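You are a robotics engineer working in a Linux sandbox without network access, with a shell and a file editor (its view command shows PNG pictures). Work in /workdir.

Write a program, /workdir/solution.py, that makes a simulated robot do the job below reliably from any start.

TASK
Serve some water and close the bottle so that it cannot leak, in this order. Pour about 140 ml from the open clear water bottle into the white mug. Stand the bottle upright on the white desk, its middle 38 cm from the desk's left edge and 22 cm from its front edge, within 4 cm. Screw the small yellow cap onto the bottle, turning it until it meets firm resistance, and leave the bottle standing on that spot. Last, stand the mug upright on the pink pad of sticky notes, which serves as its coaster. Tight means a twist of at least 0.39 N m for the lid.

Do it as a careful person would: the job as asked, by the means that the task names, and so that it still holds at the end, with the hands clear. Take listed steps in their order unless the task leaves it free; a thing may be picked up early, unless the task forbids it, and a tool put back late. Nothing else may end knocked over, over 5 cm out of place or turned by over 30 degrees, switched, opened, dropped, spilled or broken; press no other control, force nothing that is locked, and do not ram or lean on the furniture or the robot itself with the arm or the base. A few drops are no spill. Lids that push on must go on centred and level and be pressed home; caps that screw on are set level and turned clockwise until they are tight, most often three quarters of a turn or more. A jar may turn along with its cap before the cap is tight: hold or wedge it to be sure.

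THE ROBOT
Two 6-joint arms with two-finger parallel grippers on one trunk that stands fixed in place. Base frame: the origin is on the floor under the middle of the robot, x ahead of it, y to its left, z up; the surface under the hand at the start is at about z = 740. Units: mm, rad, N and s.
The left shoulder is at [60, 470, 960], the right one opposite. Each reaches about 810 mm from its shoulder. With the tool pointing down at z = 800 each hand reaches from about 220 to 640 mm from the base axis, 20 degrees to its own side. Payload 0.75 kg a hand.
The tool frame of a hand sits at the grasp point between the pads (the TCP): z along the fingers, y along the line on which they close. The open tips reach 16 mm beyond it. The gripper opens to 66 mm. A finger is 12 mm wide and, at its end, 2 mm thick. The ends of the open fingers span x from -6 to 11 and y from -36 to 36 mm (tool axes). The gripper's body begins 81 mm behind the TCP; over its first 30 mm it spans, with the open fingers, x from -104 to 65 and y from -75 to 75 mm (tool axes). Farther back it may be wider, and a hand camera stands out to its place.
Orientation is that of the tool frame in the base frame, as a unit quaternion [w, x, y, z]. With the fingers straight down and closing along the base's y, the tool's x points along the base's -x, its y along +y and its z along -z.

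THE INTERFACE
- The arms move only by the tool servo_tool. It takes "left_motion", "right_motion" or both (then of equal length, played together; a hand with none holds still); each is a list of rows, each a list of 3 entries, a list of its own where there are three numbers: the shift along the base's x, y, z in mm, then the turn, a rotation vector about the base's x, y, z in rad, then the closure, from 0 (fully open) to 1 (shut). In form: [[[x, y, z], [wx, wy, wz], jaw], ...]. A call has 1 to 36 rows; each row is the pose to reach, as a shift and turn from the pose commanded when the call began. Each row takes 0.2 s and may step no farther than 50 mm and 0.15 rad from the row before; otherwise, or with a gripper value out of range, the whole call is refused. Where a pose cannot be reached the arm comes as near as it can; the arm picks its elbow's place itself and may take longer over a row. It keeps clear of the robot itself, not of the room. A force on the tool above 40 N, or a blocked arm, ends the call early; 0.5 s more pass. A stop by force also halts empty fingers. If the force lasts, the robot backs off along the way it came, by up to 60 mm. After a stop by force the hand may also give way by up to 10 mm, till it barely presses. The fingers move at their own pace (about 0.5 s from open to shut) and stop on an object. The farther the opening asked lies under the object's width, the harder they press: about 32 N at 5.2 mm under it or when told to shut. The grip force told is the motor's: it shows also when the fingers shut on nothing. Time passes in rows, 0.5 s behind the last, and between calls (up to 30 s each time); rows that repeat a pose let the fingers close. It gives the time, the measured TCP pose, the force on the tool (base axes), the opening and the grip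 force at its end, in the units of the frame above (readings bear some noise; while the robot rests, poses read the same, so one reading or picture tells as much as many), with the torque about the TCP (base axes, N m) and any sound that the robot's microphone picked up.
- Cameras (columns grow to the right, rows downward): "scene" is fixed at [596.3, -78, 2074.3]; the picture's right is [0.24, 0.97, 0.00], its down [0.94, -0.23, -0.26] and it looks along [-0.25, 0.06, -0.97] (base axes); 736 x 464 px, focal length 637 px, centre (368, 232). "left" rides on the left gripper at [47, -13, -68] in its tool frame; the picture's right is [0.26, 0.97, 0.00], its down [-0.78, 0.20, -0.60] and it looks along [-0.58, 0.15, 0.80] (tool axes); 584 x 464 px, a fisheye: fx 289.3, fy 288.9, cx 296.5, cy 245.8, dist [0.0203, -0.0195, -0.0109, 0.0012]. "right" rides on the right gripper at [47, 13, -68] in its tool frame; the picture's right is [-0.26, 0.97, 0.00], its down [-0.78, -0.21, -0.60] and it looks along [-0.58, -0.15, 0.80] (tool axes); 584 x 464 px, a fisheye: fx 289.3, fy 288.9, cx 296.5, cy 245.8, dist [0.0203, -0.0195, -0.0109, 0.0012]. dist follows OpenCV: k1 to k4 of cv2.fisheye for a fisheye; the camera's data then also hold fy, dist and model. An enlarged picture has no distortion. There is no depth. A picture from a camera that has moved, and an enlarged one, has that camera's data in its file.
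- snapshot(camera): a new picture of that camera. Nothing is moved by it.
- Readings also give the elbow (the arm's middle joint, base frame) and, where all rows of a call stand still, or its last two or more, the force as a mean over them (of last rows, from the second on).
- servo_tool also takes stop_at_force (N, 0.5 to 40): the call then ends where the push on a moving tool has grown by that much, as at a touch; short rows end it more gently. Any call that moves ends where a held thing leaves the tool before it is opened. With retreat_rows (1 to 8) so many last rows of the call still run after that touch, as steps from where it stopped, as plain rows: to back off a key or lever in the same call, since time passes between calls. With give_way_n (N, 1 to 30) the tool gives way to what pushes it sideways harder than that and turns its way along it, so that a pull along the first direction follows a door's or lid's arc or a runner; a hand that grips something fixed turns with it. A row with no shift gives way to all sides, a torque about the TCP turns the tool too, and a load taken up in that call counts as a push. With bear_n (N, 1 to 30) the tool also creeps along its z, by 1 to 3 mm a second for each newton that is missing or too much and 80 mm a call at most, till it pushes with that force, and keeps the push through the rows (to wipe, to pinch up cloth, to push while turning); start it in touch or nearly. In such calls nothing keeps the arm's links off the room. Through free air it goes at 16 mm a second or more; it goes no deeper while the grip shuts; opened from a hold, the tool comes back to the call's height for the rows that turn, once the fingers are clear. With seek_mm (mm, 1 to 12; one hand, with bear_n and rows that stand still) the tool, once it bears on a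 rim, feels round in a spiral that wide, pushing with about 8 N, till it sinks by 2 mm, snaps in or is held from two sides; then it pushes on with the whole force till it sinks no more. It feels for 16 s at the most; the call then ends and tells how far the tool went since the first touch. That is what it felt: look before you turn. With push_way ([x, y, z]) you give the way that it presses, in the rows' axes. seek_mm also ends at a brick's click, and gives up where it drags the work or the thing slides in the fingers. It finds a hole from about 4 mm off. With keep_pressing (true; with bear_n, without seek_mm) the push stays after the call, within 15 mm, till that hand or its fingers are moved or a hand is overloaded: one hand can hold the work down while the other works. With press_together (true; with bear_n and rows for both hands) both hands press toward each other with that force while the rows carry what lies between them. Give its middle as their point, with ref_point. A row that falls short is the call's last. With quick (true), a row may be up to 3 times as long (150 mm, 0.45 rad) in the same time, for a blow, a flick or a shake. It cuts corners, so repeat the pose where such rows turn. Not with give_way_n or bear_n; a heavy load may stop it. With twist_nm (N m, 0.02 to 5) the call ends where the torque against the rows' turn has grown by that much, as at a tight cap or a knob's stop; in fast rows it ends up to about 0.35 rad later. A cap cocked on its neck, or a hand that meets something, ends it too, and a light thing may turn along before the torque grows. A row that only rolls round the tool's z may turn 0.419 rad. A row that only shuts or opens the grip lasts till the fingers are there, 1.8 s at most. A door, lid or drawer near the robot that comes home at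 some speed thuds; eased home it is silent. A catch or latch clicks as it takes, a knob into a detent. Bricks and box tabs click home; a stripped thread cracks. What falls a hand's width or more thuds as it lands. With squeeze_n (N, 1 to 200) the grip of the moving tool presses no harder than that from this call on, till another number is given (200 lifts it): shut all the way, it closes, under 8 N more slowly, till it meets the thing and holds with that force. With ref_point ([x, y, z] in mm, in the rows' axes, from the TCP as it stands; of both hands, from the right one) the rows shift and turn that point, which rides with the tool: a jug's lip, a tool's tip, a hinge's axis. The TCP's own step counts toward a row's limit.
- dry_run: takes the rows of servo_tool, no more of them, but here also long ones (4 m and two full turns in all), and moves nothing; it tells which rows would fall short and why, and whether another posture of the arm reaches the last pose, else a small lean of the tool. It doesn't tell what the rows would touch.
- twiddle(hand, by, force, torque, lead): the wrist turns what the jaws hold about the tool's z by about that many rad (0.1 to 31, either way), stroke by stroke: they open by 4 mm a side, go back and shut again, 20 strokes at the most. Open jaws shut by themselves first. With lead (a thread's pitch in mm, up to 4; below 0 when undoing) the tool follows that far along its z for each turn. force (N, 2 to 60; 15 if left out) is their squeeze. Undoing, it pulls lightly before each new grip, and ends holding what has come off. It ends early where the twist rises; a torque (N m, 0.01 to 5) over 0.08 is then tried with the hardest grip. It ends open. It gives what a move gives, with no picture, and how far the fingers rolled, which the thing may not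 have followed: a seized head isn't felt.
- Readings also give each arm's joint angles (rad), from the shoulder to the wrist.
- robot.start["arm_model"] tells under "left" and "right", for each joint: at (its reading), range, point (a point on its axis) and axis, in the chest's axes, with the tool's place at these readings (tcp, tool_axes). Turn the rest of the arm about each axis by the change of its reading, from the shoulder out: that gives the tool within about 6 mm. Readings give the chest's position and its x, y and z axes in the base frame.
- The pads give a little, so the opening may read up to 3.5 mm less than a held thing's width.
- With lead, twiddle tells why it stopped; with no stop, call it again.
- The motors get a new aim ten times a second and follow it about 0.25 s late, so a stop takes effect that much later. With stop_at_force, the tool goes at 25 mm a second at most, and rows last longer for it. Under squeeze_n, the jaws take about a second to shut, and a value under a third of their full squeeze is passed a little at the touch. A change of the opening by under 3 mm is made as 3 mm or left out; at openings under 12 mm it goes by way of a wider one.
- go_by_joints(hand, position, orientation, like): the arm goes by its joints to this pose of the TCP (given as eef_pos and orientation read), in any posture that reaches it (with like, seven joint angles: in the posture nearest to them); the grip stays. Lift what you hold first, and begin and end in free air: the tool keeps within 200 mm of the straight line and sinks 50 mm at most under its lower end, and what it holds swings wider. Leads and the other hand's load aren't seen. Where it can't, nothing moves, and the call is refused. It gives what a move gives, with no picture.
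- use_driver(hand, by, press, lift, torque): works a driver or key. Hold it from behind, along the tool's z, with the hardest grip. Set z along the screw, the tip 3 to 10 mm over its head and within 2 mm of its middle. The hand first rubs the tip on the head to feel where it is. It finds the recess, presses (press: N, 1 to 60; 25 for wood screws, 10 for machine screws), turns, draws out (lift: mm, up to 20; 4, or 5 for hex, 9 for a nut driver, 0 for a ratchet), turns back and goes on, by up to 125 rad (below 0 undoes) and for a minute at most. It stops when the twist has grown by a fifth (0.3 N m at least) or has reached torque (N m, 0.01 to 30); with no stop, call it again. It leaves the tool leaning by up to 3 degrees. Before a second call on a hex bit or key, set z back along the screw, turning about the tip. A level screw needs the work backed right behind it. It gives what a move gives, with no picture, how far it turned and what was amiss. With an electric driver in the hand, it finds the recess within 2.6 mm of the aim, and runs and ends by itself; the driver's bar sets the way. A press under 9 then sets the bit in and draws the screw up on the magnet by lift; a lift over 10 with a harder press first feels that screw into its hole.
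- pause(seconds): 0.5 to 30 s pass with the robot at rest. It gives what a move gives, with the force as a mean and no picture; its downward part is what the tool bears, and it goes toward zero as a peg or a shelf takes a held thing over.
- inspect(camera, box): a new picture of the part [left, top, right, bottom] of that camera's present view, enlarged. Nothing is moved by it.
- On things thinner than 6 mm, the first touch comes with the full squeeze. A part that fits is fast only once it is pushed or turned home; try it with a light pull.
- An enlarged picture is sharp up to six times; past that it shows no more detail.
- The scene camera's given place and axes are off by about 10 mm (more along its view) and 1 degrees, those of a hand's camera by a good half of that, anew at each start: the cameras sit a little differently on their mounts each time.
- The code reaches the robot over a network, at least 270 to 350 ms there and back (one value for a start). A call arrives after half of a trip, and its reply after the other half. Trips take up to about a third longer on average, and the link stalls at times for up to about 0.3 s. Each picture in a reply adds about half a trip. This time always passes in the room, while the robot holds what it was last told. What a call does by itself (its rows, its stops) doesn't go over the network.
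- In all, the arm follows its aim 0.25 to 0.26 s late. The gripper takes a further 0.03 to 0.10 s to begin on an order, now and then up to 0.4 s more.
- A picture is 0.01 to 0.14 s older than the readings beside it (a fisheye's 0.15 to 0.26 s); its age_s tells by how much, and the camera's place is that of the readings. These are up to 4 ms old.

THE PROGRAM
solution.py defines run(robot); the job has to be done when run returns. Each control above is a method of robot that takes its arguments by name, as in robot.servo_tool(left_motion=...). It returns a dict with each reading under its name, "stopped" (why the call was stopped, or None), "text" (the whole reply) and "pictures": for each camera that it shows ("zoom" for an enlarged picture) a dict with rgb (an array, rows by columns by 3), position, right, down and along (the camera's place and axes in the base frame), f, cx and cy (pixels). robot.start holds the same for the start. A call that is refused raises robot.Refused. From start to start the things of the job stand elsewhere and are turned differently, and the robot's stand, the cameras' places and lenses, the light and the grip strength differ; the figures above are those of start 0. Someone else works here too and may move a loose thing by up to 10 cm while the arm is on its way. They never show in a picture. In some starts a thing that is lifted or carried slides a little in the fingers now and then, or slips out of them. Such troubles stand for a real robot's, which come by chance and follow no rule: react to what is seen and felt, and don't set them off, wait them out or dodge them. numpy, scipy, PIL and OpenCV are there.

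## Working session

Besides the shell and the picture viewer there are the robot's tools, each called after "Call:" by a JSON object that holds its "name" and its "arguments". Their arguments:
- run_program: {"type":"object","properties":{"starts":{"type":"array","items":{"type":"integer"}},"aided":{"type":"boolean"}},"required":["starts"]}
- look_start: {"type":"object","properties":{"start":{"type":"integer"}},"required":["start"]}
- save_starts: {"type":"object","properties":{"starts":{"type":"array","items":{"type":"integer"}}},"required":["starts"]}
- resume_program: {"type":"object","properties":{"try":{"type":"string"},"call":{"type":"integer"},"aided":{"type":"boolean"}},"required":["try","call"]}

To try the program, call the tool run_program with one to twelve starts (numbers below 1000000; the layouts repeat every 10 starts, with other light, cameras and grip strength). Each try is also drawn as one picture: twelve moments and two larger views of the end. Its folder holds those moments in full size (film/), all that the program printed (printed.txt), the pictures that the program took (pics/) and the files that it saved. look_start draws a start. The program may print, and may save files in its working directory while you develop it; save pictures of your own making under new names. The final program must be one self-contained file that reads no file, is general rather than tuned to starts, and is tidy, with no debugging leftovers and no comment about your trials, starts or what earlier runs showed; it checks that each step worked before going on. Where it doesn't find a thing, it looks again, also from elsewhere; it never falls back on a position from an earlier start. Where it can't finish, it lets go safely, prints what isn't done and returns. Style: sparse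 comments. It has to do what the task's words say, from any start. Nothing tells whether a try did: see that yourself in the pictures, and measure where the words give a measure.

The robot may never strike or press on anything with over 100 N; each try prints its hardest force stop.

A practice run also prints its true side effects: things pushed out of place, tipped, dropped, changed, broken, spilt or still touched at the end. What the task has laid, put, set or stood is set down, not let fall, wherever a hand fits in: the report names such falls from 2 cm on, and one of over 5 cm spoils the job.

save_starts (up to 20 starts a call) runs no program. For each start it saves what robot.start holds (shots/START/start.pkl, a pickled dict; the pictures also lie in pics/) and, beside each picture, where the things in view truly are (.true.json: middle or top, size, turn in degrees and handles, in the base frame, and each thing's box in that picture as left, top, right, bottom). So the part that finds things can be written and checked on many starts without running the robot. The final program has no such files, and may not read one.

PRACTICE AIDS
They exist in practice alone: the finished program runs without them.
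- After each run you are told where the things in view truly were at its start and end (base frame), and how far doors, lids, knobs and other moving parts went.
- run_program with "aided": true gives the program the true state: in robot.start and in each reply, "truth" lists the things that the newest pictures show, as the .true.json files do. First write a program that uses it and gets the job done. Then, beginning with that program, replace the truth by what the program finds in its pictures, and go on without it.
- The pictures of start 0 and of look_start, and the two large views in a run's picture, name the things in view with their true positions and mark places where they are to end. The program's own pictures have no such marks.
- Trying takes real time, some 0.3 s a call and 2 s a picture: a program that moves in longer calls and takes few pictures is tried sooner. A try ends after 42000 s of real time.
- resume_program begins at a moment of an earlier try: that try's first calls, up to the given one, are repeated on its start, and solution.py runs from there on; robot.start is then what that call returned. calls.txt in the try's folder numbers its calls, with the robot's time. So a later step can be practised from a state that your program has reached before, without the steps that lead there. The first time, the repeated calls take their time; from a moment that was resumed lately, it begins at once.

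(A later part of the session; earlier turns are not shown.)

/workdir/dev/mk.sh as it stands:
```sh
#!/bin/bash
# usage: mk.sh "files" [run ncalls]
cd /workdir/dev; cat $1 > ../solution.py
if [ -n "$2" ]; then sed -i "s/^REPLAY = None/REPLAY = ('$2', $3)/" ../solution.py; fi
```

View /tmp/a.png

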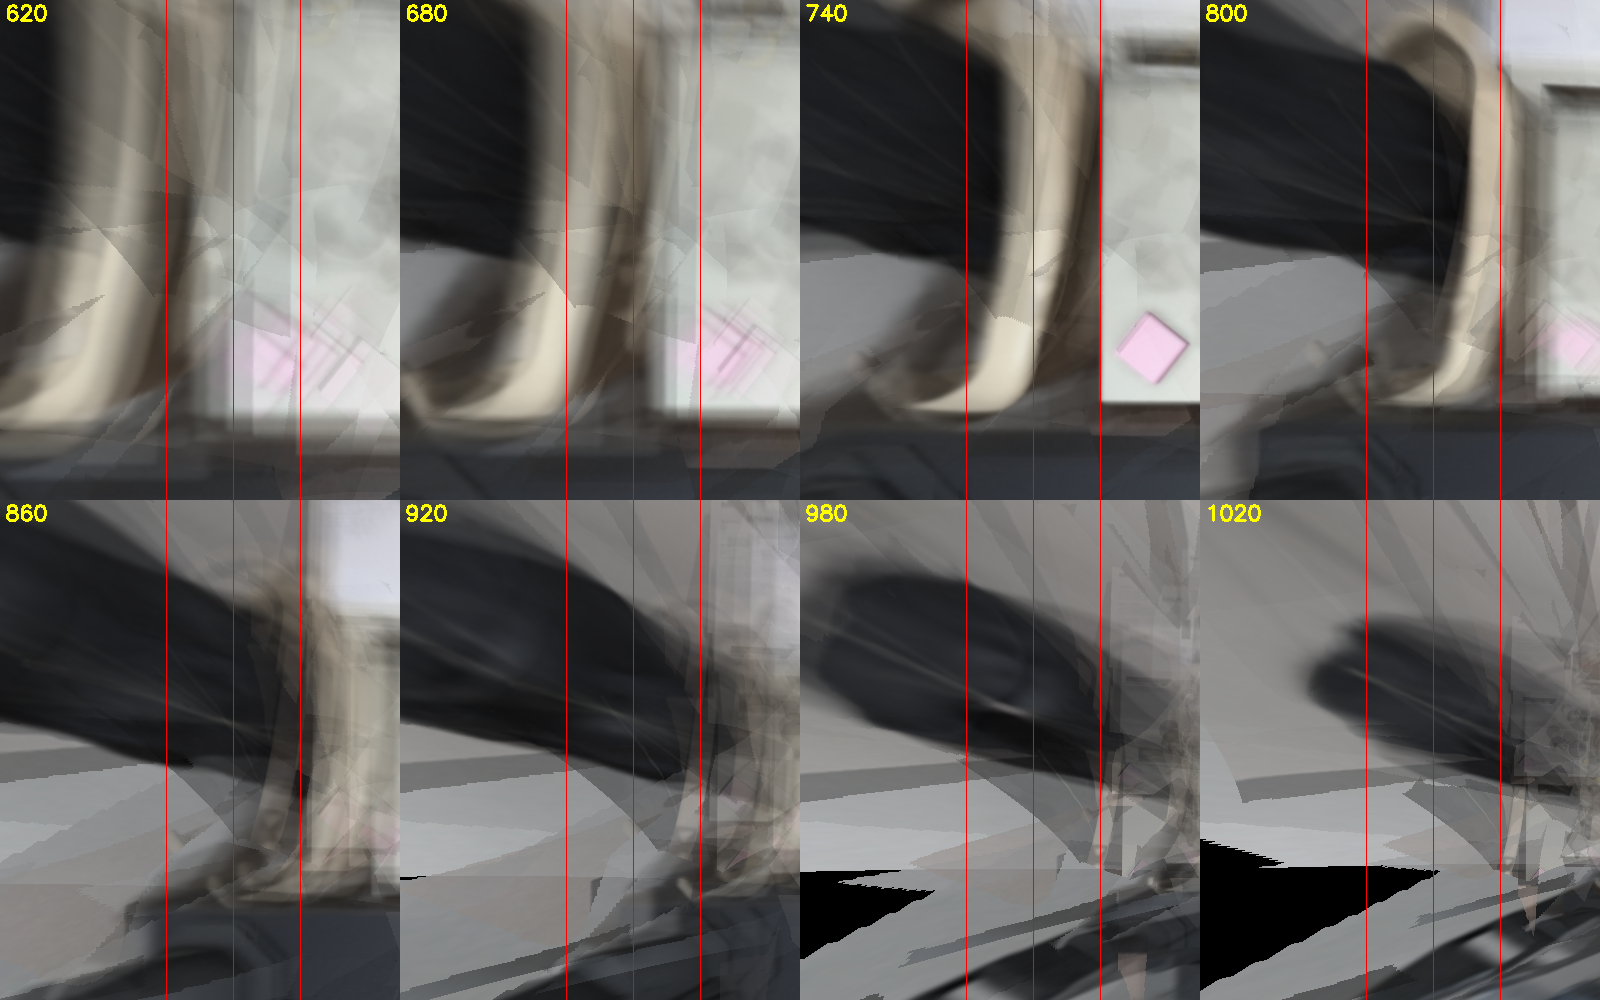

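```bash
cd /workdir/src; ls -la; cat mk.sh lib.sh; cat a_geo.py
```

```text
total 64
drwxr-xr-x 2 agent agent  4096 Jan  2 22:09 .
drwxr-xr-x 8 agent agent  4096 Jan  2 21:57 ..
-rw-r--r-- 1 agent agent  5913 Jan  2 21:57 a_geo.py
-rw-r--r-- 1 agent agent 11577 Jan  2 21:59 b_arm.py
-rw-r--r-- 1 agent agent  3958 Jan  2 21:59 c_cal.py
-rw-r--r-- 1 agent agent  8161 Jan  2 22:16 d_see.py
-rw-r--r-- 1 agent agent  1295 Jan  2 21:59 devrec.py
-rw-r--r-- 1 agent agent  1705 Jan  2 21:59 fake.py
-rw-r--r-- 1 agent agent    98 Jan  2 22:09 lib.sh
-rwxr-xr-x 1 agent agent   176 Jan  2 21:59 mk.sh
-rw-r--r-- 1 agent agent   973 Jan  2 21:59 t_survey.py
-rw-r--r-- 1 agent agent  1469 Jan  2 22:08 vw.py
#!/bin/bash
# usage: mk.sh "files" [run ncalls]
cd /workdir/src; cat $1 > ../solution.py
if [ -n "$2" ]; then sed -i "s/^REPLAY = None/REPLAY = ('$2', $3)/" ../solution.py; fi
cd /workdir/src; cat a_geo.py b_arm.py c_cal.py d_see.py $(ls e_job.py 2>/dev/null) > /tmp/lib.py
import itertools
import math

import cv2
import numpy as np
from scipy import ndimage
from scipy.spatial.transform import Rotation

DEG = math.pi / 180
X, Y, UP = np.eye(3)


class Failed(Exception):
    pass


# ---------------------------------------------------------------- geometry (all of it takes stacks)

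def norm(v):
    return np.linalg.norm(v, axis=-1)


def unit(v):
    return np.asarray(v, float) / (norm(v)[..., None] + 1e-12)


def times(k, v):
    return np.asarray(k, float)[..., None] * v


def apply(R, v):
    return np.einsum("...ij,...j->...i", R, v)


def inverse(R):
    return np.swapaxes(R, -1, -2)


def rot(axis, angle=1.0):
    w = times(angle, axis)
    return Rotation.from_rotvec(w.reshape(-1, 3)).as_matrix().reshape(w.shape + (3,))


def log(R):
    return Rotation.from_matrix(R).as_rotvec()


def heading(angle):
    return times(np.cos(angle), X) + times(np.sin(angle), Y)


def bearing(v):
    return np.arctan2(v[..., 1], v[..., 0])


def wrap(angle):
    return (angle + math.pi) % (2 * math.pi) - math.pi


def flat(v):
    return np.asarray(v, float) * [1, 1, 0]


def circle(n):
    return heading(np.arange(n) * 2 * math.pi / n)


def grid(*axes):
    return np.stack(np.meshgrid(*axes, indexing="ij"), -1).astype(float)


def choices(*axes):
    return grid(*axes).reshape(-1, len(axes)).T


def tool_axes(azimuth, pitch, roll=0.0):
    """Tool pointing along the azimuth and down by the pitch; at roll 0 its camera is underneath."""
    return rot(UP, azimuth) @ rot(Y, np.add(pitch, math.pi / 2)) @ rot(UP, roll)


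def between(poses, step, turn):
    """Poses on the straight lines from one given pose to the next."""
    ps, Rs = [poses[0][0][None]], [poses[0][1][None]]
    for (p0, R0), (p1, R1) in zip(poses, poses[1:]):
        w = log(R1 @ R0.T)
        part = np.linspace(0, 1, 1 + max(1, math.ceil(norm(p1 - p0) / step), math.ceil(norm(w) / turn)))[1:]
        ps.append(p0 + times(part, p1 - p0))
        Rs.append(rot(w, part) @ R0)
    return np.concatenate(ps), np.concatenate(Rs)


class Chain:
    """An arm's kinematics, with the elbow up and the wrist bent one way."""
    UPPER, FOREARM, HAND = np.array([59.5, 0, 300]), 300.0, 199.8
    REACH = norm(UPPER) + FOREARM

    def __init__(self, start, side):
        model, used = start["arm_model"][side], [0, 1, 3, 4, 5, 6]
        self.low, self.high = np.array(model["range"])[used].T
        self.shoulder = np.add(model["point"][1], np.round(start["chest position"]))
        self.spin = UP * np.sign(model["axis"][0][2])

    def frames(self, q):
        R1 = rot(self.spin, q[..., 0])
        R3 = R1 @ rot(Y, q[..., 1] + q[..., 2])
        R4 = R3 @ rot(self.spin, q[..., 3])
        R = R4 @ rot(Y, q[..., 4]) @ rot(self.spin, q[..., 5])
        elbow = self.shoulder + R1 @ rot(Y, q[..., 1]) @ self.UPPER
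        wrist = elbow + R3[..., 2] * self.FOREARM
        axes = np.stack([R1 @ self.spin, R1 @ Y, R1 @ Y, R3 @ self.spin, R4 @ Y, R @ self.spin], -2)
        points = np.stack(np.broadcast_arrays(self.shoulder, self.shoulder, elbow, wrist, wrist, wrist), -2)
        return wrist + R[..., 2] * self.HAND, R, axes, points

    def fk(self, q):
        return self.frames(q)[:2]

    def ik(self, p, R):
        """The posture for a pose, and its ease: how far it is from the limits, on a scale like mm."""
        w = p - R[..., 2] * self.HAND - self.shoulder
        out, up, far, upper = norm(w[..., :2]), w[..., 2], norm(w), norm(self.UPPER)
        lean = np.arctan2(out, up) - np.arccos(np.clip((upper ** 2 + far ** 2 - self.FOREARM ** 2) / (2 * upper * far), -1, 1))
        pitch = np.arctan2(out - upper * np.sin(lean), up - upper * np.cos(lean))
        q2, s = lean - math.atan2(self.UPPER[0], self.UPPER[2]), self.spin[2]
        W = inverse(rot(UP, bearing(w)) @ rot(Y, pitch)) @ R
        q = np.stack(np.broadcast_arrays(
            s * bearing(w), q2, pitch - q2, s * np.arctan2(W[..., 1, 2], W[..., 0, 2]),
            np.arccos(np.clip(W[..., 2, 2], -1, 1)), s * np.arctan2(W[..., 2, 1], -W[..., 2, 0])), -1)
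        limits = np.minimum(q - self.low, self.high - q).min(-1)
        return q, np.minimum(self.REACH - 6 - far, 2 * np.minimum(limits / DEG - 3, q[..., 4] / DEG - 11))


class View:
    """A picture with the place and axes (right, down, along) of its camera."""

    def __init__(self, picture):
        self.rgb = picture["rgb"]
        self.p = np.array(picture["position"], float)
        self.R = Rotation.from_matrix(np.column_stack([picture[k] for k in ("right", "down", "along")])).as_matrix()
        self.f = np.array([picture["f"], picture.get("fy", picture["f"])])
        self.dist = np.r_[picture["dist"][::-1], 1] if picture.get("model") == "fisheye" else None
        self.c = np.array([picture["cx"], picture["cy"]]) - (0.5 if self.dist is None else 0)
        self.hidden = np.zeros(self.rgb.shape[:2], bool)

    def pixels(self, points):
        d = (np.asarray(points, float) - self.p) @ self.R
        if self.dist is None:
            return self.c + self.f * d[..., :2] / np.maximum(d[..., 2:], 1e-3)
        r = norm(d[..., :2])[..., None] + 1e-9
        angle = np.minimum(np.arctan2(r, d[..., 2:]), 1.35)
        return self.c + self.f * angle * np.polyval(self.dist, angle ** 2) * d[..., :2] / r

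    def own_rays(self, pixels):
        m = (np.asarray(pixels, float) - self.c) / self.f
        r = angle = norm(m)[..., None] + 1e-12
        for _ in range(8):
            angle = r / np.polyval(self.dist, angle ** 2)
        return np.concatenate([np.sin(angle) * m / r, np.cos(angle)], -1)

    def sample(self, image, points):
        """The image at a table of points; NaN where they can't be seen."""
        uv = self.pixels(points).astype(np.float32)
        image = np.where(self.hidden, np.nan, image).astype(np.float32)
        return cv2.remap(image, uv[..., 0], uv[..., 1], cv2.INTER_LINEAR, borderValue=math.nan)
```

```bash
cd /workdir/src; cat b_arm.py; cat c_cal.py
```

```text
# ---------------------------------------------------------------- room and arms

AMPLE = 35.0  # mm of clearance beyond which more is no better


class Room:
    """What the arms keep clear of: a height map of the clutter, and the job's things as upright cylinders."""
    CELL = 10.0
    CELLS = grid(np.arange(0, 800, CELL), np.arange(-700, 500, CELL), np.arange(5, 320, CELL))
    TALLEST = 215

    def __init__(self):
        self.desk, self.things = 740.0, {}
        self.fill(self.CELLS[..., 2] < self.TALLEST)

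    def fill(self, solid):
        self.field = (ndimage.distance_transform_edt(~solid) - 0.5) * self.CELL

    def distance(self, points, ignore=()):
        index = (points - self.CELLS[0, 0, 0] - UP * self.desk) / self.CELL
        gap = ndimage.map_coordinates(self.field, np.moveaxis(index, -1, 0), order=1, mode="nearest")
        for name, cylinders in self.things.items():
            for top, radius in cylinders if name not in ignore else ():
                out, up = norm(points[..., :2] - top[:2]) - radius, points[..., 2] - top[2]
                gap = np.minimum(gap, np.hypot(np.maximum(out, 0), np.maximum(up, 0)))
        return gap


class Arm:
    """One arm. Its poses and postures are true ones: the readings corrected by the calibration."""
    # Balls (x, y, z, radius) round a finger and the hand in tool axes, and along the forearm.
    FINGER = np.array([(3, 2, 10, 6), (3, 6, -5, 9), (3, 10, -20, 13), (18, 14, -50, 16), (-18, 14, -50, 16)])
    BODY = np.array([(x, y, -88, 20) for x in (-10, 10) for y in (-62, -31, 0, 31, 62)] + [
        (50, 13, -84, 17), (50, -13, -84, 17), (-92, 0, -118, 35), (-50, 0, -128, 22),
        (-10, 0, -125, 38), (0, 0, -165, 38), (0, 0, -200, 42)])
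    FOREARM = np.array([(0.17, 42), (0.33, 42), (0.5, 32), (0.67, 32), (0.83, 32), (1, 45)])
    # How far each joint sags per N m, and the half width of its friction band.
    SAG = np.array([0, -0.195, -0.09, -0.6, -0.65, 0]) * DEG
    BAND = np.array([0.2, 0.7, 0.4, 0.17, 0.27, 0.27]) * DEG
    BAND_PER_NM = np.array([0, 0.06, 0.03, 0.2, 0.1, 0]) * DEG
    OPEN = 66.0

    def __init__(self, robot, readings, room, side):
        self.robot, self.readings, self.room, self.side = robot, readings, room, side
        self.chain, self.other = Chain(robot.start, side), None
        self.error = np.zeros(12)  # joint offsets, then the camera's turn and shift on its mount
        self.jaw, self.load, self.held = 0.0, 0.0, np.zeros((0, 4))
        self.aim, self.lens, self.fingers = self.told(), None, None

    def call(self, control, **arguments):
        reply = getattr(self.robot, control)(**arguments)
        self.readings.update(reply)
        return reply

    def read(self, name):
        return self.readings[f"{self.side}_{name}"]

    def told(self):
        w, x, y, z = self.read("orientation")
        return np.array(self.read("eef_pos"), float), Rotation.from_quat([x, y, z, w]).as_matrix()

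    def joints(self):
        return self.chain.ik(*self.told())[0] + self.error[:6]

    def pose(self):
        return self.chain.fk(self.joints())

    # -- camera

    def camera_pose(self, view, error):
        p, R = self.chain.fk(view.q + error[:6])
        return p + R @ (view.mount[0] + error[9:]), R @ rot(error[6:9]) @ view.mount[1]

    def look(self, box=None):
        if box is None:
            view = View(self.robot.snapshot(camera=self.side)["pictures"][self.side])
        else:
            view = View(self.robot.inspect(camera=self.side, box=[int(v) for v in box])["pictures"]["zoom"])
        p, R = self.told()
        view.arm, view.q, view.mount = self, self.chain.ik(p, R)[0], (R.T @ (view.p - p), R.T @ view.R)
        view.p, view.R = self.camera_pose(view, self.error)
        if box is None and self.fingers is not None:
            view.hidden = self.fingers
        return view

    def zoom(self, point, radius):
        """An enlarged picture of a ball round the point."""
        (p0, R0), (p, R) = self.chain.fk(self.lens.q + self.error[:6]), self.pose()
        point = p0 + R0 @ R.T @ (point - p)
        half = np.clip(self.lens.f[0] * radius / norm(point - self.lens.p), 40, 160)
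        centre = np.clip(self.lens.pixels(point), half, np.subtract(self.lens.rgb.shape[1::-1], half))
        return self.look(np.r_[centre - half, centre + half])

    def vantage(self, target, distance, R):
        """Where the TCP has to be for the camera to see the target between the fingers."""
        return target - apply(R, self.lens.mount[0] + times(distance, self.lens.mount[1][:, 2]))

    # -- planning

    def balls(self, q, held=None):
        finger = self.FINGER + [0, self.read("grip_width") / 2, 0, 0]
        hand = np.vstack([self.held if held is None else held, finger, finger * [1, -1, 1, 1], self.BODY])
        p, R, _, points = self.chain.frames(q)
        forearm = points[..., 3:4, :] + self.FOREARM[:, :1] * (points[..., 2:3, :] - points[..., 3:4, :])
        centres = np.concatenate([p[..., None, :] + hand[:, :3] @ inverse(R), forearm], -2)
        return centres, np.r_[hand[:, 3], self.FOREARM[:, 1]]

    def clearance(self, q, ignore=(), held=None, other=None):
        centres, radii = self.balls(q, held)
        gap = self.room.distance(centres, ignore)
        body = -len(self.BODY) - len(self.FOREARM)
        gap[..., body:] = np.minimum(gap[..., body:], centres[..., body:, 2] - self.room.desk)
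        if "other arm" not in ignore:
            theirs, sizes = self.other.balls(self.other.joints()) if other is None else other
            for centre, size in zip(theirs.reshape(-1, 3), itertools.cycle(sizes)):
                gap = np.minimum(gap, norm(centres - centre) - size)
        return (gap - radii).min(-1)

    def margins(self, p, R, **room):
        """The least ease or clearance along each of a stack of paths."""
        q, ease = self.chain.ik(p, R)
        margin = np.minimum(ease.min(-1), AMPLE)
        margin[np.abs(np.diff(q, axis=-2)).max((-1, -2), initial=0) > 2.5] = -AMPLE
        good = margin > 0
        if good.any():
            margin[good] = np.minimum(margin[good], self.clearance(q[good], **room).min(-1))
        return margin

    # -- moving

    def friction(self, q):
        """Middle and half width of the band within which each joint's aim may lie without moving it."""
        p, R, axes, points = self.chain.frames(q)
        shoulder, elbow, wrist = (points[..., i, :] for i in (1, 2, 3))
        torque = np.zeros(q.shape)
        for place, kg, joints in (((shoulder + elbow) / 2, 0.8, 2), ((elbow + wrist) / 2, 0.75, 3),
                                  (wrist + R[..., 2] * 70, 0.85, 6), (p, self.load, 6)):
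            moment = np.cross(place[..., None, :] - points, -0.0098 * kg * UP)
            torque += (axes * moment).sum(-1) * (np.arange(6) < joints)
        return self.SAG * torque, self.BAND + self.BAND_PER_NM * np.abs(torque)

    def send(self, aims, **options):
        """Plays poses, given as they would be read. Returns why it was stopped, or None."""
        ps, Rs = between([self.aim] + list(aims), 45, 0.14)
        for first in range(1, len(ps), 36):
            p, R = ps[first:first + 36], Rs[first:first + 36]
            rows = [[d.tolist(), w.tolist(), self.jaw] for d, w in zip(p - self.aim[0], log(R @ self.aim[1].T))]
            stopped = self.call("servo_tool", **{f"{self.side}_motion": rows}, **options)["stopped"]
            self.aim = self.told() if stopped else (p[-1], R[-1])
            if stopped:
                return stopped

    def drive(self, path, **options):
        """Goes along postures, with each moving joint's aim leading by its friction."""
        q = np.vstack([self.joints(), path]) - self.error[:6]
        change = np.diff(q, axis=0)
        way = np.zeros(q.shape)
        for i, step in enumerate(change):
            way[i + 1] = np.where(np.abs(step) > 0.01 * DEG, np.sign(step), way[i])
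        way[0] = 0.7 * way[1]
        middle, half = self.friction(q)
        aims = np.where(np.ptp(q, axis=0) < 0.06 * DEG, self.chain.ik(*self.aim)[0], q + middle + way * half)
        return self.send(zip(*self.chain.fk(aims)), **options)

    def follow(self, poses, step=20.0, turn=0.1, **options):
        """Goes straight through the poses; a stop is a failure unless one was asked for."""
        q, ease = self.chain.ik(*between([self.pose()] + poses, step, turn))
        if ease[1:].min() < -6 or np.abs(np.diff(q, axis=0)).max() > 1.5:
            raise Failed(f"the {self.side} hand can't reach {np.round(poses[-1][0])}")
        stopped = self.drive(q[1:], **options)
        if stopped and not options:
            raise Failed(stopped)
        return stopped

    def shift(self, by, step=20.0):
        p, R = self.pose()
        self.follow([(p + by, R)], step)

    def travel(self, p, R, **room):
        """Goes by the joints to a pose, raising the arm on the way as far as that is needed."""
        start, (goal, ease) = self.joints(), self.chain.ik(p, R)
        best = (math.inf, None)
        for a, b, order in itertools.product((0, 0.15, 0.35, 0.7), (0, 0.15, 0.35, 0.7), range(3)):
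            first, last = start - np.eye(6)[1] * a, goal - np.eye(6)[1] * b
            via = [first, np.r_[first[:3], last[3:]], np.r_[last[:3], first[3:]]][order]
            corners = [start, first, via, last, goal]
            path = np.vstack([np.linspace(u, v, 1 + math.ceil((np.abs(v - u) / [.06, .06, .07, .12, .12, .13]).max()))[1:]
                              for u, v in zip(corners, corners[1:])] + [goal])
            gap = self.clearance(np.vstack([start, path]), **room)
            cost = len(path) + (np.maximum(AMPLE + 10 - gap, 0) ** 2).sum() / 20
            if gap.min() > min(8, gap[0] - 2, gap[-1] - 2) and cost < best[0]:
                best = cost, path
            if gap.min() > AMPLE + 10:
                break
        if ease < -3 or best[1] is None:
            raise Failed(f"the {self.side} hand finds no clear way to {np.round(p)}")
        stopped = self.drive(best[1])
        if stopped:
            raise Failed(stopped)

    def trim(self, point, within=0.5, tries=4):
        """Brings the TCP sideways onto a point close by with the wrist alone, which has the least friction."""
        aim, extra = self.chain.ik(*self.aim)[0], np.zeros(3)
        for _ in range(tries):
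            q = self.joints()
            tip, R, axes, points = self.chain.frames(q)
            miss = R[:, :2].T @ (point - tip)
            if norm(miss) < within:
                break
            change = np.linalg.solve(R[:, :2].T @ np.cross(axes[3:5], tip - points[3:5]).T, miss)
            change = np.r_[change, -change[0] * math.cos(q[4])]
            way = np.where(np.abs(change) > 0.06 * DEG, np.sign(change), 0)
            middle, half = self.friction(q)
            extra = np.where(extra * way > 0, extra, 0)
            aim[3:] = (q - self.error[:6] + middle)[3:] + change + way * half[3:] * 0.9 + extra
            self.send([self.chain.fk(aim)] * 2)
            extra += ((q - self.joints())[3:] + change) * 0.7

    def relax(self):
        """Stops pressing on whatever the hand touches."""
        q = self.joints() - self.error[:6]
        self.send([self.chain.fk(q + self.friction(q)[0])] * 2)

    def open(self, width=OPEN):
        self.jaw, self.load, self.held = 1 - width / self.OPEN, 0.0, np.zeros((0, 4))
        self.send([self.aim] * 3)

    def shut(self, newtons):
        self.jaw = 1.0
        self.send([self.aim] * 6, squeeze_n=newtons)
        return self.read("grip_width")


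# ---------------------------------------------------------------- calibration

# Places (mm) and azimuth, pitch and roll (degrees) from which the hands survey the desk, and where they wait.
SURVEY = {
    "right": [(300, -200, 1130, 10, 50, -10), (290, 20, 1110, 40, 50, -30), (390, -10, 1080, 30, 70, -40),
              (470, -220, 1070, 70, 90, 0), (440, -170, 1120, 80, 50, 10), (290, -120, 1060, 80, 50, 10),
              (330, -160, 1080, 90, 50, 100), (480, -50, 1080, 10, 50, 100), (290, -30, 1080, -30, 90, 0)],
    "left": [(430, 70, 1110, -20, 70, -80), (310, 80, 1070, -10, 50, 10), (280, 230, 1100, -40, 50, -40),
             (290, 80, 1130, -100, 50, -70), (330, 30, 1050, -70, 90, 0), (440, 0, 1100, -10, 50, 100),
             (430, 210, 1070, -80, 50, 60), (300, 150, 1070, -60, 50, 50), (470, 230, 1100, -70, 50, -30)],
}
PARK = {"right": (330, -430, 1130, 10, 90, 0), "left": (290, 340, 1130, -30, 90, 0)}
ERROR_SPREAD = np.r_[np.array([1, 0.7, 0.8, 2.5, 2.5, 2.5, 0.6, 0.6, 0.6]) * DEG, 6, 6, 6]


def station(spec):
    return np.array(spec[:3], float), tool_axes(*np.array(spec[3:]) * DEG)


def features(view):
    grey = cv2.cvtColor(view.rgb, cv2.COLOR_RGB2GRAY)
    keys, codes = cv2.SIFT_create(1500, contrastThreshold=0.02).detectAndCompute(grey, np.uint8(~view.hidden))
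    return view.own_rays(np.array([k.pt for k in keys]) - 0.25), np.sqrt(codes / codes.sum(1, keepdims=True))


def matches(a, b):
    likeness = a[1] @ b[1].T
    best, top = likeness.argmax(1), np.partition(likeness, -2, axis=1)[:, -2:]
    sure = (1 - top[:, 1] < 0.56 * (1 - top[:, 0])) & (likeness.argmax(0)[best] == np.arange(len(best)))
    pairs = np.hstack([a[0][sure], b[0][best[sure]]])
    return pairs[norm(pairs[:, :3] - pairs[:, 3:]) > 0.015]


def finger_mask(views):
    """The part of a camera's picture that its own fingers and rim hide: it is dark wherever the camera looks."""
    greys = np.array([cv2.blur(v.rgb.max(2), (5, 5)) / np.percentile(v.rgb, 85) for v in views])
    dark = ndimage.binary_opening(np.sort(greys, axis=0)[-2] < 0.3, iterations=2)
    parts = ndimage.label(dark)[0]
    border = np.r_[parts[-3], parts[:, 2], parts[:, -3]]
    return ndimage.binary_dilation(np.isin(parts, border[border > 0]), iterations=5)


def calibrate(arms, views):
    """Fits joint offsets and camera mounts so that the rays to features shared by two views meet."""
    found = [features(v) for v in views]
    pairs = [(i, j, matches(found[i], found[j])) for i, j in itertools.combinations(range(len(views)), 2)
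             if norm(views[i].p - views[j].p) > 30]
    data = np.vstack([np.c_[np.tile([i, j], (len(m), 1)), m] for i, j, m in pairs if len(m) >= 10] + [np.zeros((0, 8))])
    if len(data) < 200:
        raise Failed("the cameras see too little to be calibrated")
    first, second = data[:, :2].T.astype(int)

    def misses(x):
        errors = dict(zip(arms, x.reshape(2, 12) * ERROR_SPREAD))
        p, R = map(np.array, zip(*[v.arm.camera_pose(v, errors[v.arm]) for v in views]))
        a, b = apply(R[first], data[:, 2:5]), apply(R[second], data[:, 5:])
        base = unit(p[first] - p[second])
        ta, tb = np.cross(base, a), np.cross(base, b)
        return (ta * b).sum(1) / np.hypot(norm(ta), norm(tb))

    x = np.zeros(24)
    for scale in np.r_[np.geomspace(0.06, 0.002, 14), [0.002] * 5]:
        miss = misses(x)
        J = np.column_stack([(misses(x + d) - miss) / 1e-3 for d in np.eye(24) * 1e-3])
        weight = 1 / (2 * scale * (1 + (miss / scale) ** 2)) ** 2
        x -= np.linalg.solve(J.T @ (J * weight[:, None]) + np.eye(24), J.T @ (weight * miss) + x)
    for arm, error in zip(arms, x.reshape(2, 12) * ERROR_SPREAD):
        arm.error = error
        arm.chain.low, arm.chain.high = arm.chain.low + error[:6], arm.chain.high + error[:6]
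    for view in views:
        view.p, view.R = view.arm.camera_pose(view, view.arm.error)
    return np.mean(np.abs(misses(x)) < 0.004), len(data)
```

```bash
cd /workdir/src; cat d_see.py; cat t_survey.py devrec.py fake.py vw.py
```

```text
# ---------------------------------------------------------------- seeing

def channels(view):
    return cv2.split(cv2.GaussianBlur(view.rgb.astype(np.float32), (0, 0), 0.8))


def yellowness(view):
    r, g, b = channels(view)
    return np.clip((np.minimum(r, g) - b - 0.5 * np.maximum(0.7 * r - g, 0)) / (np.maximum(r, g) + 15), 0.15, 0.55) * 6


def pinkness(view):
    r, g, b = channels(view)
    return (np.minimum((r + b) / 2, np.minimum(r, b) + 10) - g) / (r + 80)


def lightness(view):
    return np.log(sum(channels(view)) + 20) * 6


def plan_cells(centre, span, cell):
    """A level table of points round a centre."""
    return grid(*[np.arange(-s, s + 1, cell) for s in np.broadcast_to(span, 2)], [0])[:, :, 0] + centre


def median_over(views, image, cells):
    stack = np.ma.masked_invalid([view.sample(image(view), cells) for view in views])
    return np.ma.median(stack, axis=0).filled(np.nan)


class Round:
    """A round thing, known by the outline along which an image is higher inside than outside."""

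    def __init__(self, image, radius, thickness, height, clear):
        self.image, self.radius, self.thickness, self.height, self.clear = image, radius, thickness, height, clear

    def outline(self, sight, axis):
        """Points on the outline of a short cylinder seen along the sight, and the way out from each."""
        out = circle(48) @ Rotation.align_vectors([axis], [UP])[0].as_matrix().T
        points = out * self.radius - times(np.sign((sight @ axis) * (out @ sight)), axis * self.thickness / 2)
        way = unit(np.cross(np.cross(axis, out), sight))
        return points, times(np.sign((points * way).sum(1)), way)

    def locate(self, views, guess, span, axis=UP):
        """The best place within the span of the guess, and how clear the outline is there."""
        images, best, span = [self.image(v) for v in views], np.array(guess, float), np.array(span, float)
        step = max(1.0, (np.prod(2 * span + 1) * len(views) / 12000) ** (1 / np.count_nonzero(span)))
        while True:
            places = best + choices(*[np.arange(-(s // step), s // step + 1) * step for s in span]).T
            score, seen = np.zeros(len(places)), np.zeros(len(places))
            for view, image in zip(views, images):
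                points, way = self.outline(best - view.p, axis)
                gap = max(0.8, 0.7 * step, 1.3 * norm(best - view.p) / view.f[0])
                inner, outer = (view.sample(image, places[:, None] + points + way * gap * k) for k in (-1, 1))
                rise = np.tanh(inner - outer)
                score += np.nan_to_num(np.maximum(rise, -0.3 * rise)).mean(1)
                seen += np.isfinite(rise).mean(1)
            score /= np.maximum(seen, max(1, 0.4 * len(views)))
            best = places[score.argmax()]
            if step < 0.25:
                return best, score.max()
            span, step = np.minimum(span, 2.1 * step), step / 2.5

    def search(self, views, centre, span, depth):
        """Tries the likeliest few places of a wide, level field."""
        cell, border = 1.5, 30
        cells = plan_cells(centre, np.add(span, border * cell), cell)
        points, way = self.outline(-UP, UP)
        reach = min(3, self.thickness / 2)
        steps = np.round(np.stack([points - way * reach, points + way * (reach + 1)], 1)[::2, :, :2] / cell).astype(int)
        rows, columns = np.subtract(cells.shape[:2], 2 * border)
        votes = np.zeros((rows, columns))
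        for view in views:
            image, score = view.sample(self.image(view), cells), 0
            for pair in steps + border:
                inner, outer = (image[i:i + rows, j:j + columns] for i, j in pair)
                score = score + np.fmin(np.fmax(inner - outer, -0.2), 0.7)
            votes += ndimage.maximum_filter(np.maximum(score, 0), 3 + 2 * (len(views) > 1))
        peaks = np.argwhere((votes == ndimage.maximum_filter(votes, 21)) & (votes > 0))
        peaks = peaks[np.argsort(-votes[tuple(peaks.T)])[:4]] + border
        return max([self.locate(views, cells[i, j], (6, 6, depth)) for i, j in peaks] + [(centre, 0)], key=lambda f: f[1])


class Rim(Round):
    def outline(self, sight, axis):
        out = circle(60)
        way = unit(np.cross(np.cross(UP, out), unit(sight) * 250 + out * self.radius))
        return np.vstack([out * self.radius + way * k * self.thickness / 2 for k in (1, -1)]), np.vstack([way, -way])


# Each with the height of its middle when it stands on the desk, and the score from which it counts as seen.
RING = Round(yellowness, 15.5, 4.6, 198.4, 0.25)  # the yellow ring under the bottle's thread
CAP = Round(yellowness, 15.2, 10.5, 6.5, 0.45)
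RIM = Rim(lightness, 37.8, 3.1, 93.5, 0.4)


def find_pad(views, centre, span):
    """The middle of a square of the pad's size that is pinker than what lies round it, or None."""
    cells = plan_cells(centre, span, 2)
    pink = median_over(views, pinkness, cells)
    pink = np.where(np.isnan(pink), np.percentile(pink[np.isfinite(pink)].tolist() + [0], 30), pink)
    inside, around = ndimage.minimum_filter(ndimage.uniform_filter(pink, 5), 17), ndimage.uniform_filter(pink, 71)
    rise = ndimage.uniform_filter(inside - around, 5)
    peaks = np.argwhere((rise == ndimage.maximum_filter(rise, 31)) & (rise > 0.008))
    for peak in map(tuple, peaks[np.argsort(-rise[tuple(peaks.T)])[:5]]):
        parts = ndimage.label(ndimage.binary_opening(pink > around[peak] + 0.45 * rise[peak], iterations=2))[0]
        blob = np.argwhere(parts == parts[peak])
        (i, j), sides, _ = cv2.minAreaRect(blob.astype(np.float32))
        if parts[peak] and 31 < min(sides) and max(sides) < 47 and len(blob) > 0.8 * np.prod(sides):
            return cells[round(i), round(j)]


def desk_corner(views, level):
    """The desk's front left corner, and the ways along its left and its front edge."""
    cells = plan_cells([400, 50, level], (330, 450), 2)
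    light = np.nan_to_num(median_over(views, lightness, cells))
    lines = []
    for image, axis, sign in ((light, 0, 1), (light.T, 1, -1)):
        rise = np.clip(sign * (np.roll(image, -2, 0) - np.roll(image, 2, 0)), 0, 3)
        rise[:3] = rise[-3:] = 0
        n = np.arange(image.shape[1])
        sums = np.array([ndimage.map_coordinates(rise, np.broadcast_arrays(
            np.arange(len(image))[:, None] + slope * (n - n.mean()), n), order=1).sum(1) for slope in SLOPES])
        k, i = np.unravel_index(ndimage.gaussian_filter(sums, 1).argmax(), sums.shape)
        if sums[k, i] < 200:
            raise Failed("the desk's edges weren't found")
        lines.append((np.take(cells, i, axis).mean(0), unit(np.eye(3)[1 - axis] + np.eye(3)[axis] * SLOPES[k])))
    (on_front, along_front), (on_left, along_left) = lines
    t = np.linalg.solve(np.column_stack([along_front, -along_left])[:2], (on_left - on_front)[:2])[0]
    return on_front + t * along_front, along_left, -along_front


SLOPES = np.linspace(-0.2, 0.2, 81)


def clutter(views, desk):
    """Which cells of the room are filled: those that hardly any view shows to be bright, from the desk upward."""
    cells = (Room.CELLS + UP * desk).reshape(len(Room.CELLS), -1, 3)
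    bright = 0
    for view in views:
        grey = cv2.erode(view.rgb.min(2), np.ones((3, 3), np.uint8))
        bright += view.sample(grey, cells) > 0.5 * np.percentile(view.rgb.min(2), 85)
    solid = (bright < 2).reshape(Room.CELLS.shape[:3]) & (Room.CELLS[..., 2] < Room.TALLEST)
    return np.logical_and.accumulate(solid, axis=2)


def handle_scores(views, rim):
    """For each of 72 directions, how clearly the top of a handle stands out there as a bright bar."""
    out = circle(72)[:, None]
    spine = rim + np.array([45, 48, 51, 54, 57, 60, 63, 66])[:, None] * out - np.array([7, 6, 6, 6, 7, 8, 10, 12])[:, None] * UP
    across, scores = np.cross(UP, out), []
    for view in views:
        light = lightness(view)
        middle, *sides = (view.sample(light, spine + across * k) for k in (0, -11, 11))
        rise = np.nan_to_num(np.tanh(2 * (middle - np.array(sides)))).mean(2)
        scores.append(rise.min(0) + 0.3 * rise.max(0))
    return np.mean(scores, 0)

def run(robot):
    robot = Rec(robot)
    readings, room = dict(robot.start), Room()
    L, Rr = arms = [Arm(robot, readings, room, s) for s in ('left', 'right')]
    L.other, Rr.other = Rr, L
    views = []
    try:
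        L.travel(*station(PARK['left']))
        for arm in (Rr, L):
            own = []
            for spec in SURVEY[arm.side]:
                arm.travel(*station(spec))
                own.append(arm.look())
                print(arm.side, arm.pose()[0] - spec[:3], np.degrees(log(arm.pose()[1] @ station(spec)[1].T)), readings['time'])
            arm.travel(*station(PARK[arm.side]))
            arm.lens, arm.fingers = own[0], finger_mask(own)
            for v in own: v.hidden = arm.fingers
            views += own
        print(calibrate(arms, views), [a.error / ERROR_SPREAD for a in arms])
        robot.snapshot(camera='scene')
    finally:
        robot.save(V=dict(survey=[dump(v) for v in views]), err={x.side: x.error for x in arms})

import pickle, time
np.set_printoptions(precision=2, suppress=True, linewidth=170)
REPLAY = None
class Rec:
    def __init__(self, robot):
        self._r = robot; self.start = robot.start; self.Refused = robot.Refused; _REC[:] = [self]; self.rec = []; self.notes = []; self.old = []
        if REPLAY:
            d = pickle.load(open(f'/workdir/runs/{REPLAY[0]}/rec.pkl', 'rb')); self.start = d['start']; self.old = d['rec'][:REPLAY[1]]
    def __getattr__(self, name):
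        f = getattr(self._r, name)
        def g(**kw):
            i = len(self.rec)
            if i < len(self.old):
                assert self.old[i][0] == name, (i, name, self.old[i][0])
                self.rec.append(self.old[i]); return self.old[i][2]
            r = f(**kw); self.rec.append((name, kw, r)); return r
        return g
    def save(self, **extra):
        pickle.dump(dict(start=self.start, rec=self.rec, notes=self.notes, **extra), open('rec.pkl', 'wb'))
def dump(v):
    return dict(rgb=v.rgb, p=v.p, R=v.R, f=v.f, c=v.c, dist=v.dist, side=v.arm.side if hasattr(v, 'arm') else 'scene', q=getattr(v, 'q', None), hidden=v.hidden, mount=getattr(v, 'mount', None))
import builtins
_REC = []
def print(*a, **k):
    if _REC and len(_REC[0].rec) < len(_REC[0].old): return
    builtins.print(*a, **k)
import numpy as np, copy, pickle
from scipy.spatial.transform import Rotation
class Fake:
    """ideal kinematic robot for checking plans"""
    class Refused(Exception): pass
    def __init__(self, start):
        self.start = start; self.state = {k: copy.copy(v) for k, v in start.items() if k != 'pictures'}
        self.aim = {}
        for s in ('left', 'right'):
            w, x, y, z = start[s + '_orientation']
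            self.aim[s] = (np.array(start[s + '_eef_pos'], float), Rotation.from_quat([x, y, z, w]))
        self.rows = 0; self.calls = 0; self.log = []
    def servo_tool(self, **kw):
        self.calls += 1
        for s in ('left', 'right'):
            rows = kw.get(s + '_motion')
            if not rows: continue
            assert 1 <= len(rows) <= 36
            p0, R0 = self.aim[s]; last = (np.zeros(3), Rotation.identity())
            for d, w, j in rows:
                r = Rotation.from_rotvec(w)
                assert np.linalg.norm(np.array(d) - last[0]) <= 50 and (r * last[1].inv()).magnitude() <= 0.15 and 0 <= j <= 1
                last = np.array(d), r
                self.log.append((s, p0 + d, (r * R0).as_matrix()))
            self.rows += len(rows)
            self.aim[s] = p0 + last[0], last[1] * R0
            x, y, z, w = self.aim[s][1].as_quat()
            self.state[s + '_eef_pos'] = self.aim[s][0].tolist(); self.state[s + '_orientation'] = [w, x, y, z]
            self.state[s + '_grip_width'] = max(66 * (1 - j), getattr(self, 'thing', {}).get(s, 0))
            self.state['time'] += 0.2 * len(rows) + 0.85
        return dict(self.state, stopped=None, text='')
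    def pause(self, seconds): return dict(self.state, stopped=None, text='')
import sys,pickle,json,time; sys.path[:0]=['/tmp','/workdir','/workdir/src']
from lib import *
np.set_printoptions(precision=2, suppress=True, linewidth=190)
def mk(d):
    v=View.__new__(View); v.__dict__.update(d)
    if 'hidden' not in d: v.hidden=np.zeros(v.rgb.shape[:2],bool)
    return v
def loadrun(r): return pickle.load(open(f'/workdir/runs/{r}/rec.pkl','rb'))
def sheet(ims,cols,path='/tmp/a.png'):
    h=max(i.shape[0] for i in ims); w=max(i.shape[1] for i in ims); rows=-(-len(ims)//cols)
    W=np.zeros((rows*h,cols*w,3),np.uint8)
    for k,i in enumerate(ims):
        if i.ndim==2: i=np.dstack([i]*3)
        W[k//cols*h:k//cols*h+i.shape[0],k%cols*w:k%cols*w+i.shape[1]]=np.clip(np.nan_to_num(i),0,255)
    cv2.imwrite(path,W[...,::-1])
def rgbat(v,P): return np.dstack([v.sample(v.rgb[...,c],P) for c in range(3)])
LAY={0:((574,-49),(449,32),-179,(283,219),(300,-140)),1:((468,-136),(394,56),-170,(305,196),(300,-140)),2:((581,-142),(377,-33),159,(398,156),(300,-190)),3:((596,-137),(352,38),-109,(448,153),(300,-190)),4:((606,-20),(399,115),-126,(330,268),(300,-90)),5:((582,-73),(377,25),-11,(416,201),(300,-140)),6:((503,-165),(302,-39),166,(337,152),(300,-190)),7:((561,-19),(334,120),-97,(498,224),(300,-140)),8:((611,-23),(349,129),-1,(452,261),(350,-90)),9:((624,-82),(537,151),31,(367,155),(350,-140))}
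def lay(s):
    b,m,h,p,c=LAY[s%10]; return dict(ring=np.r_[b,938.4],rim=np.r_[m,833.45],handle=h*DEG,pad=np.r_[p,750.],cap=np.r_[c,746.5])
```

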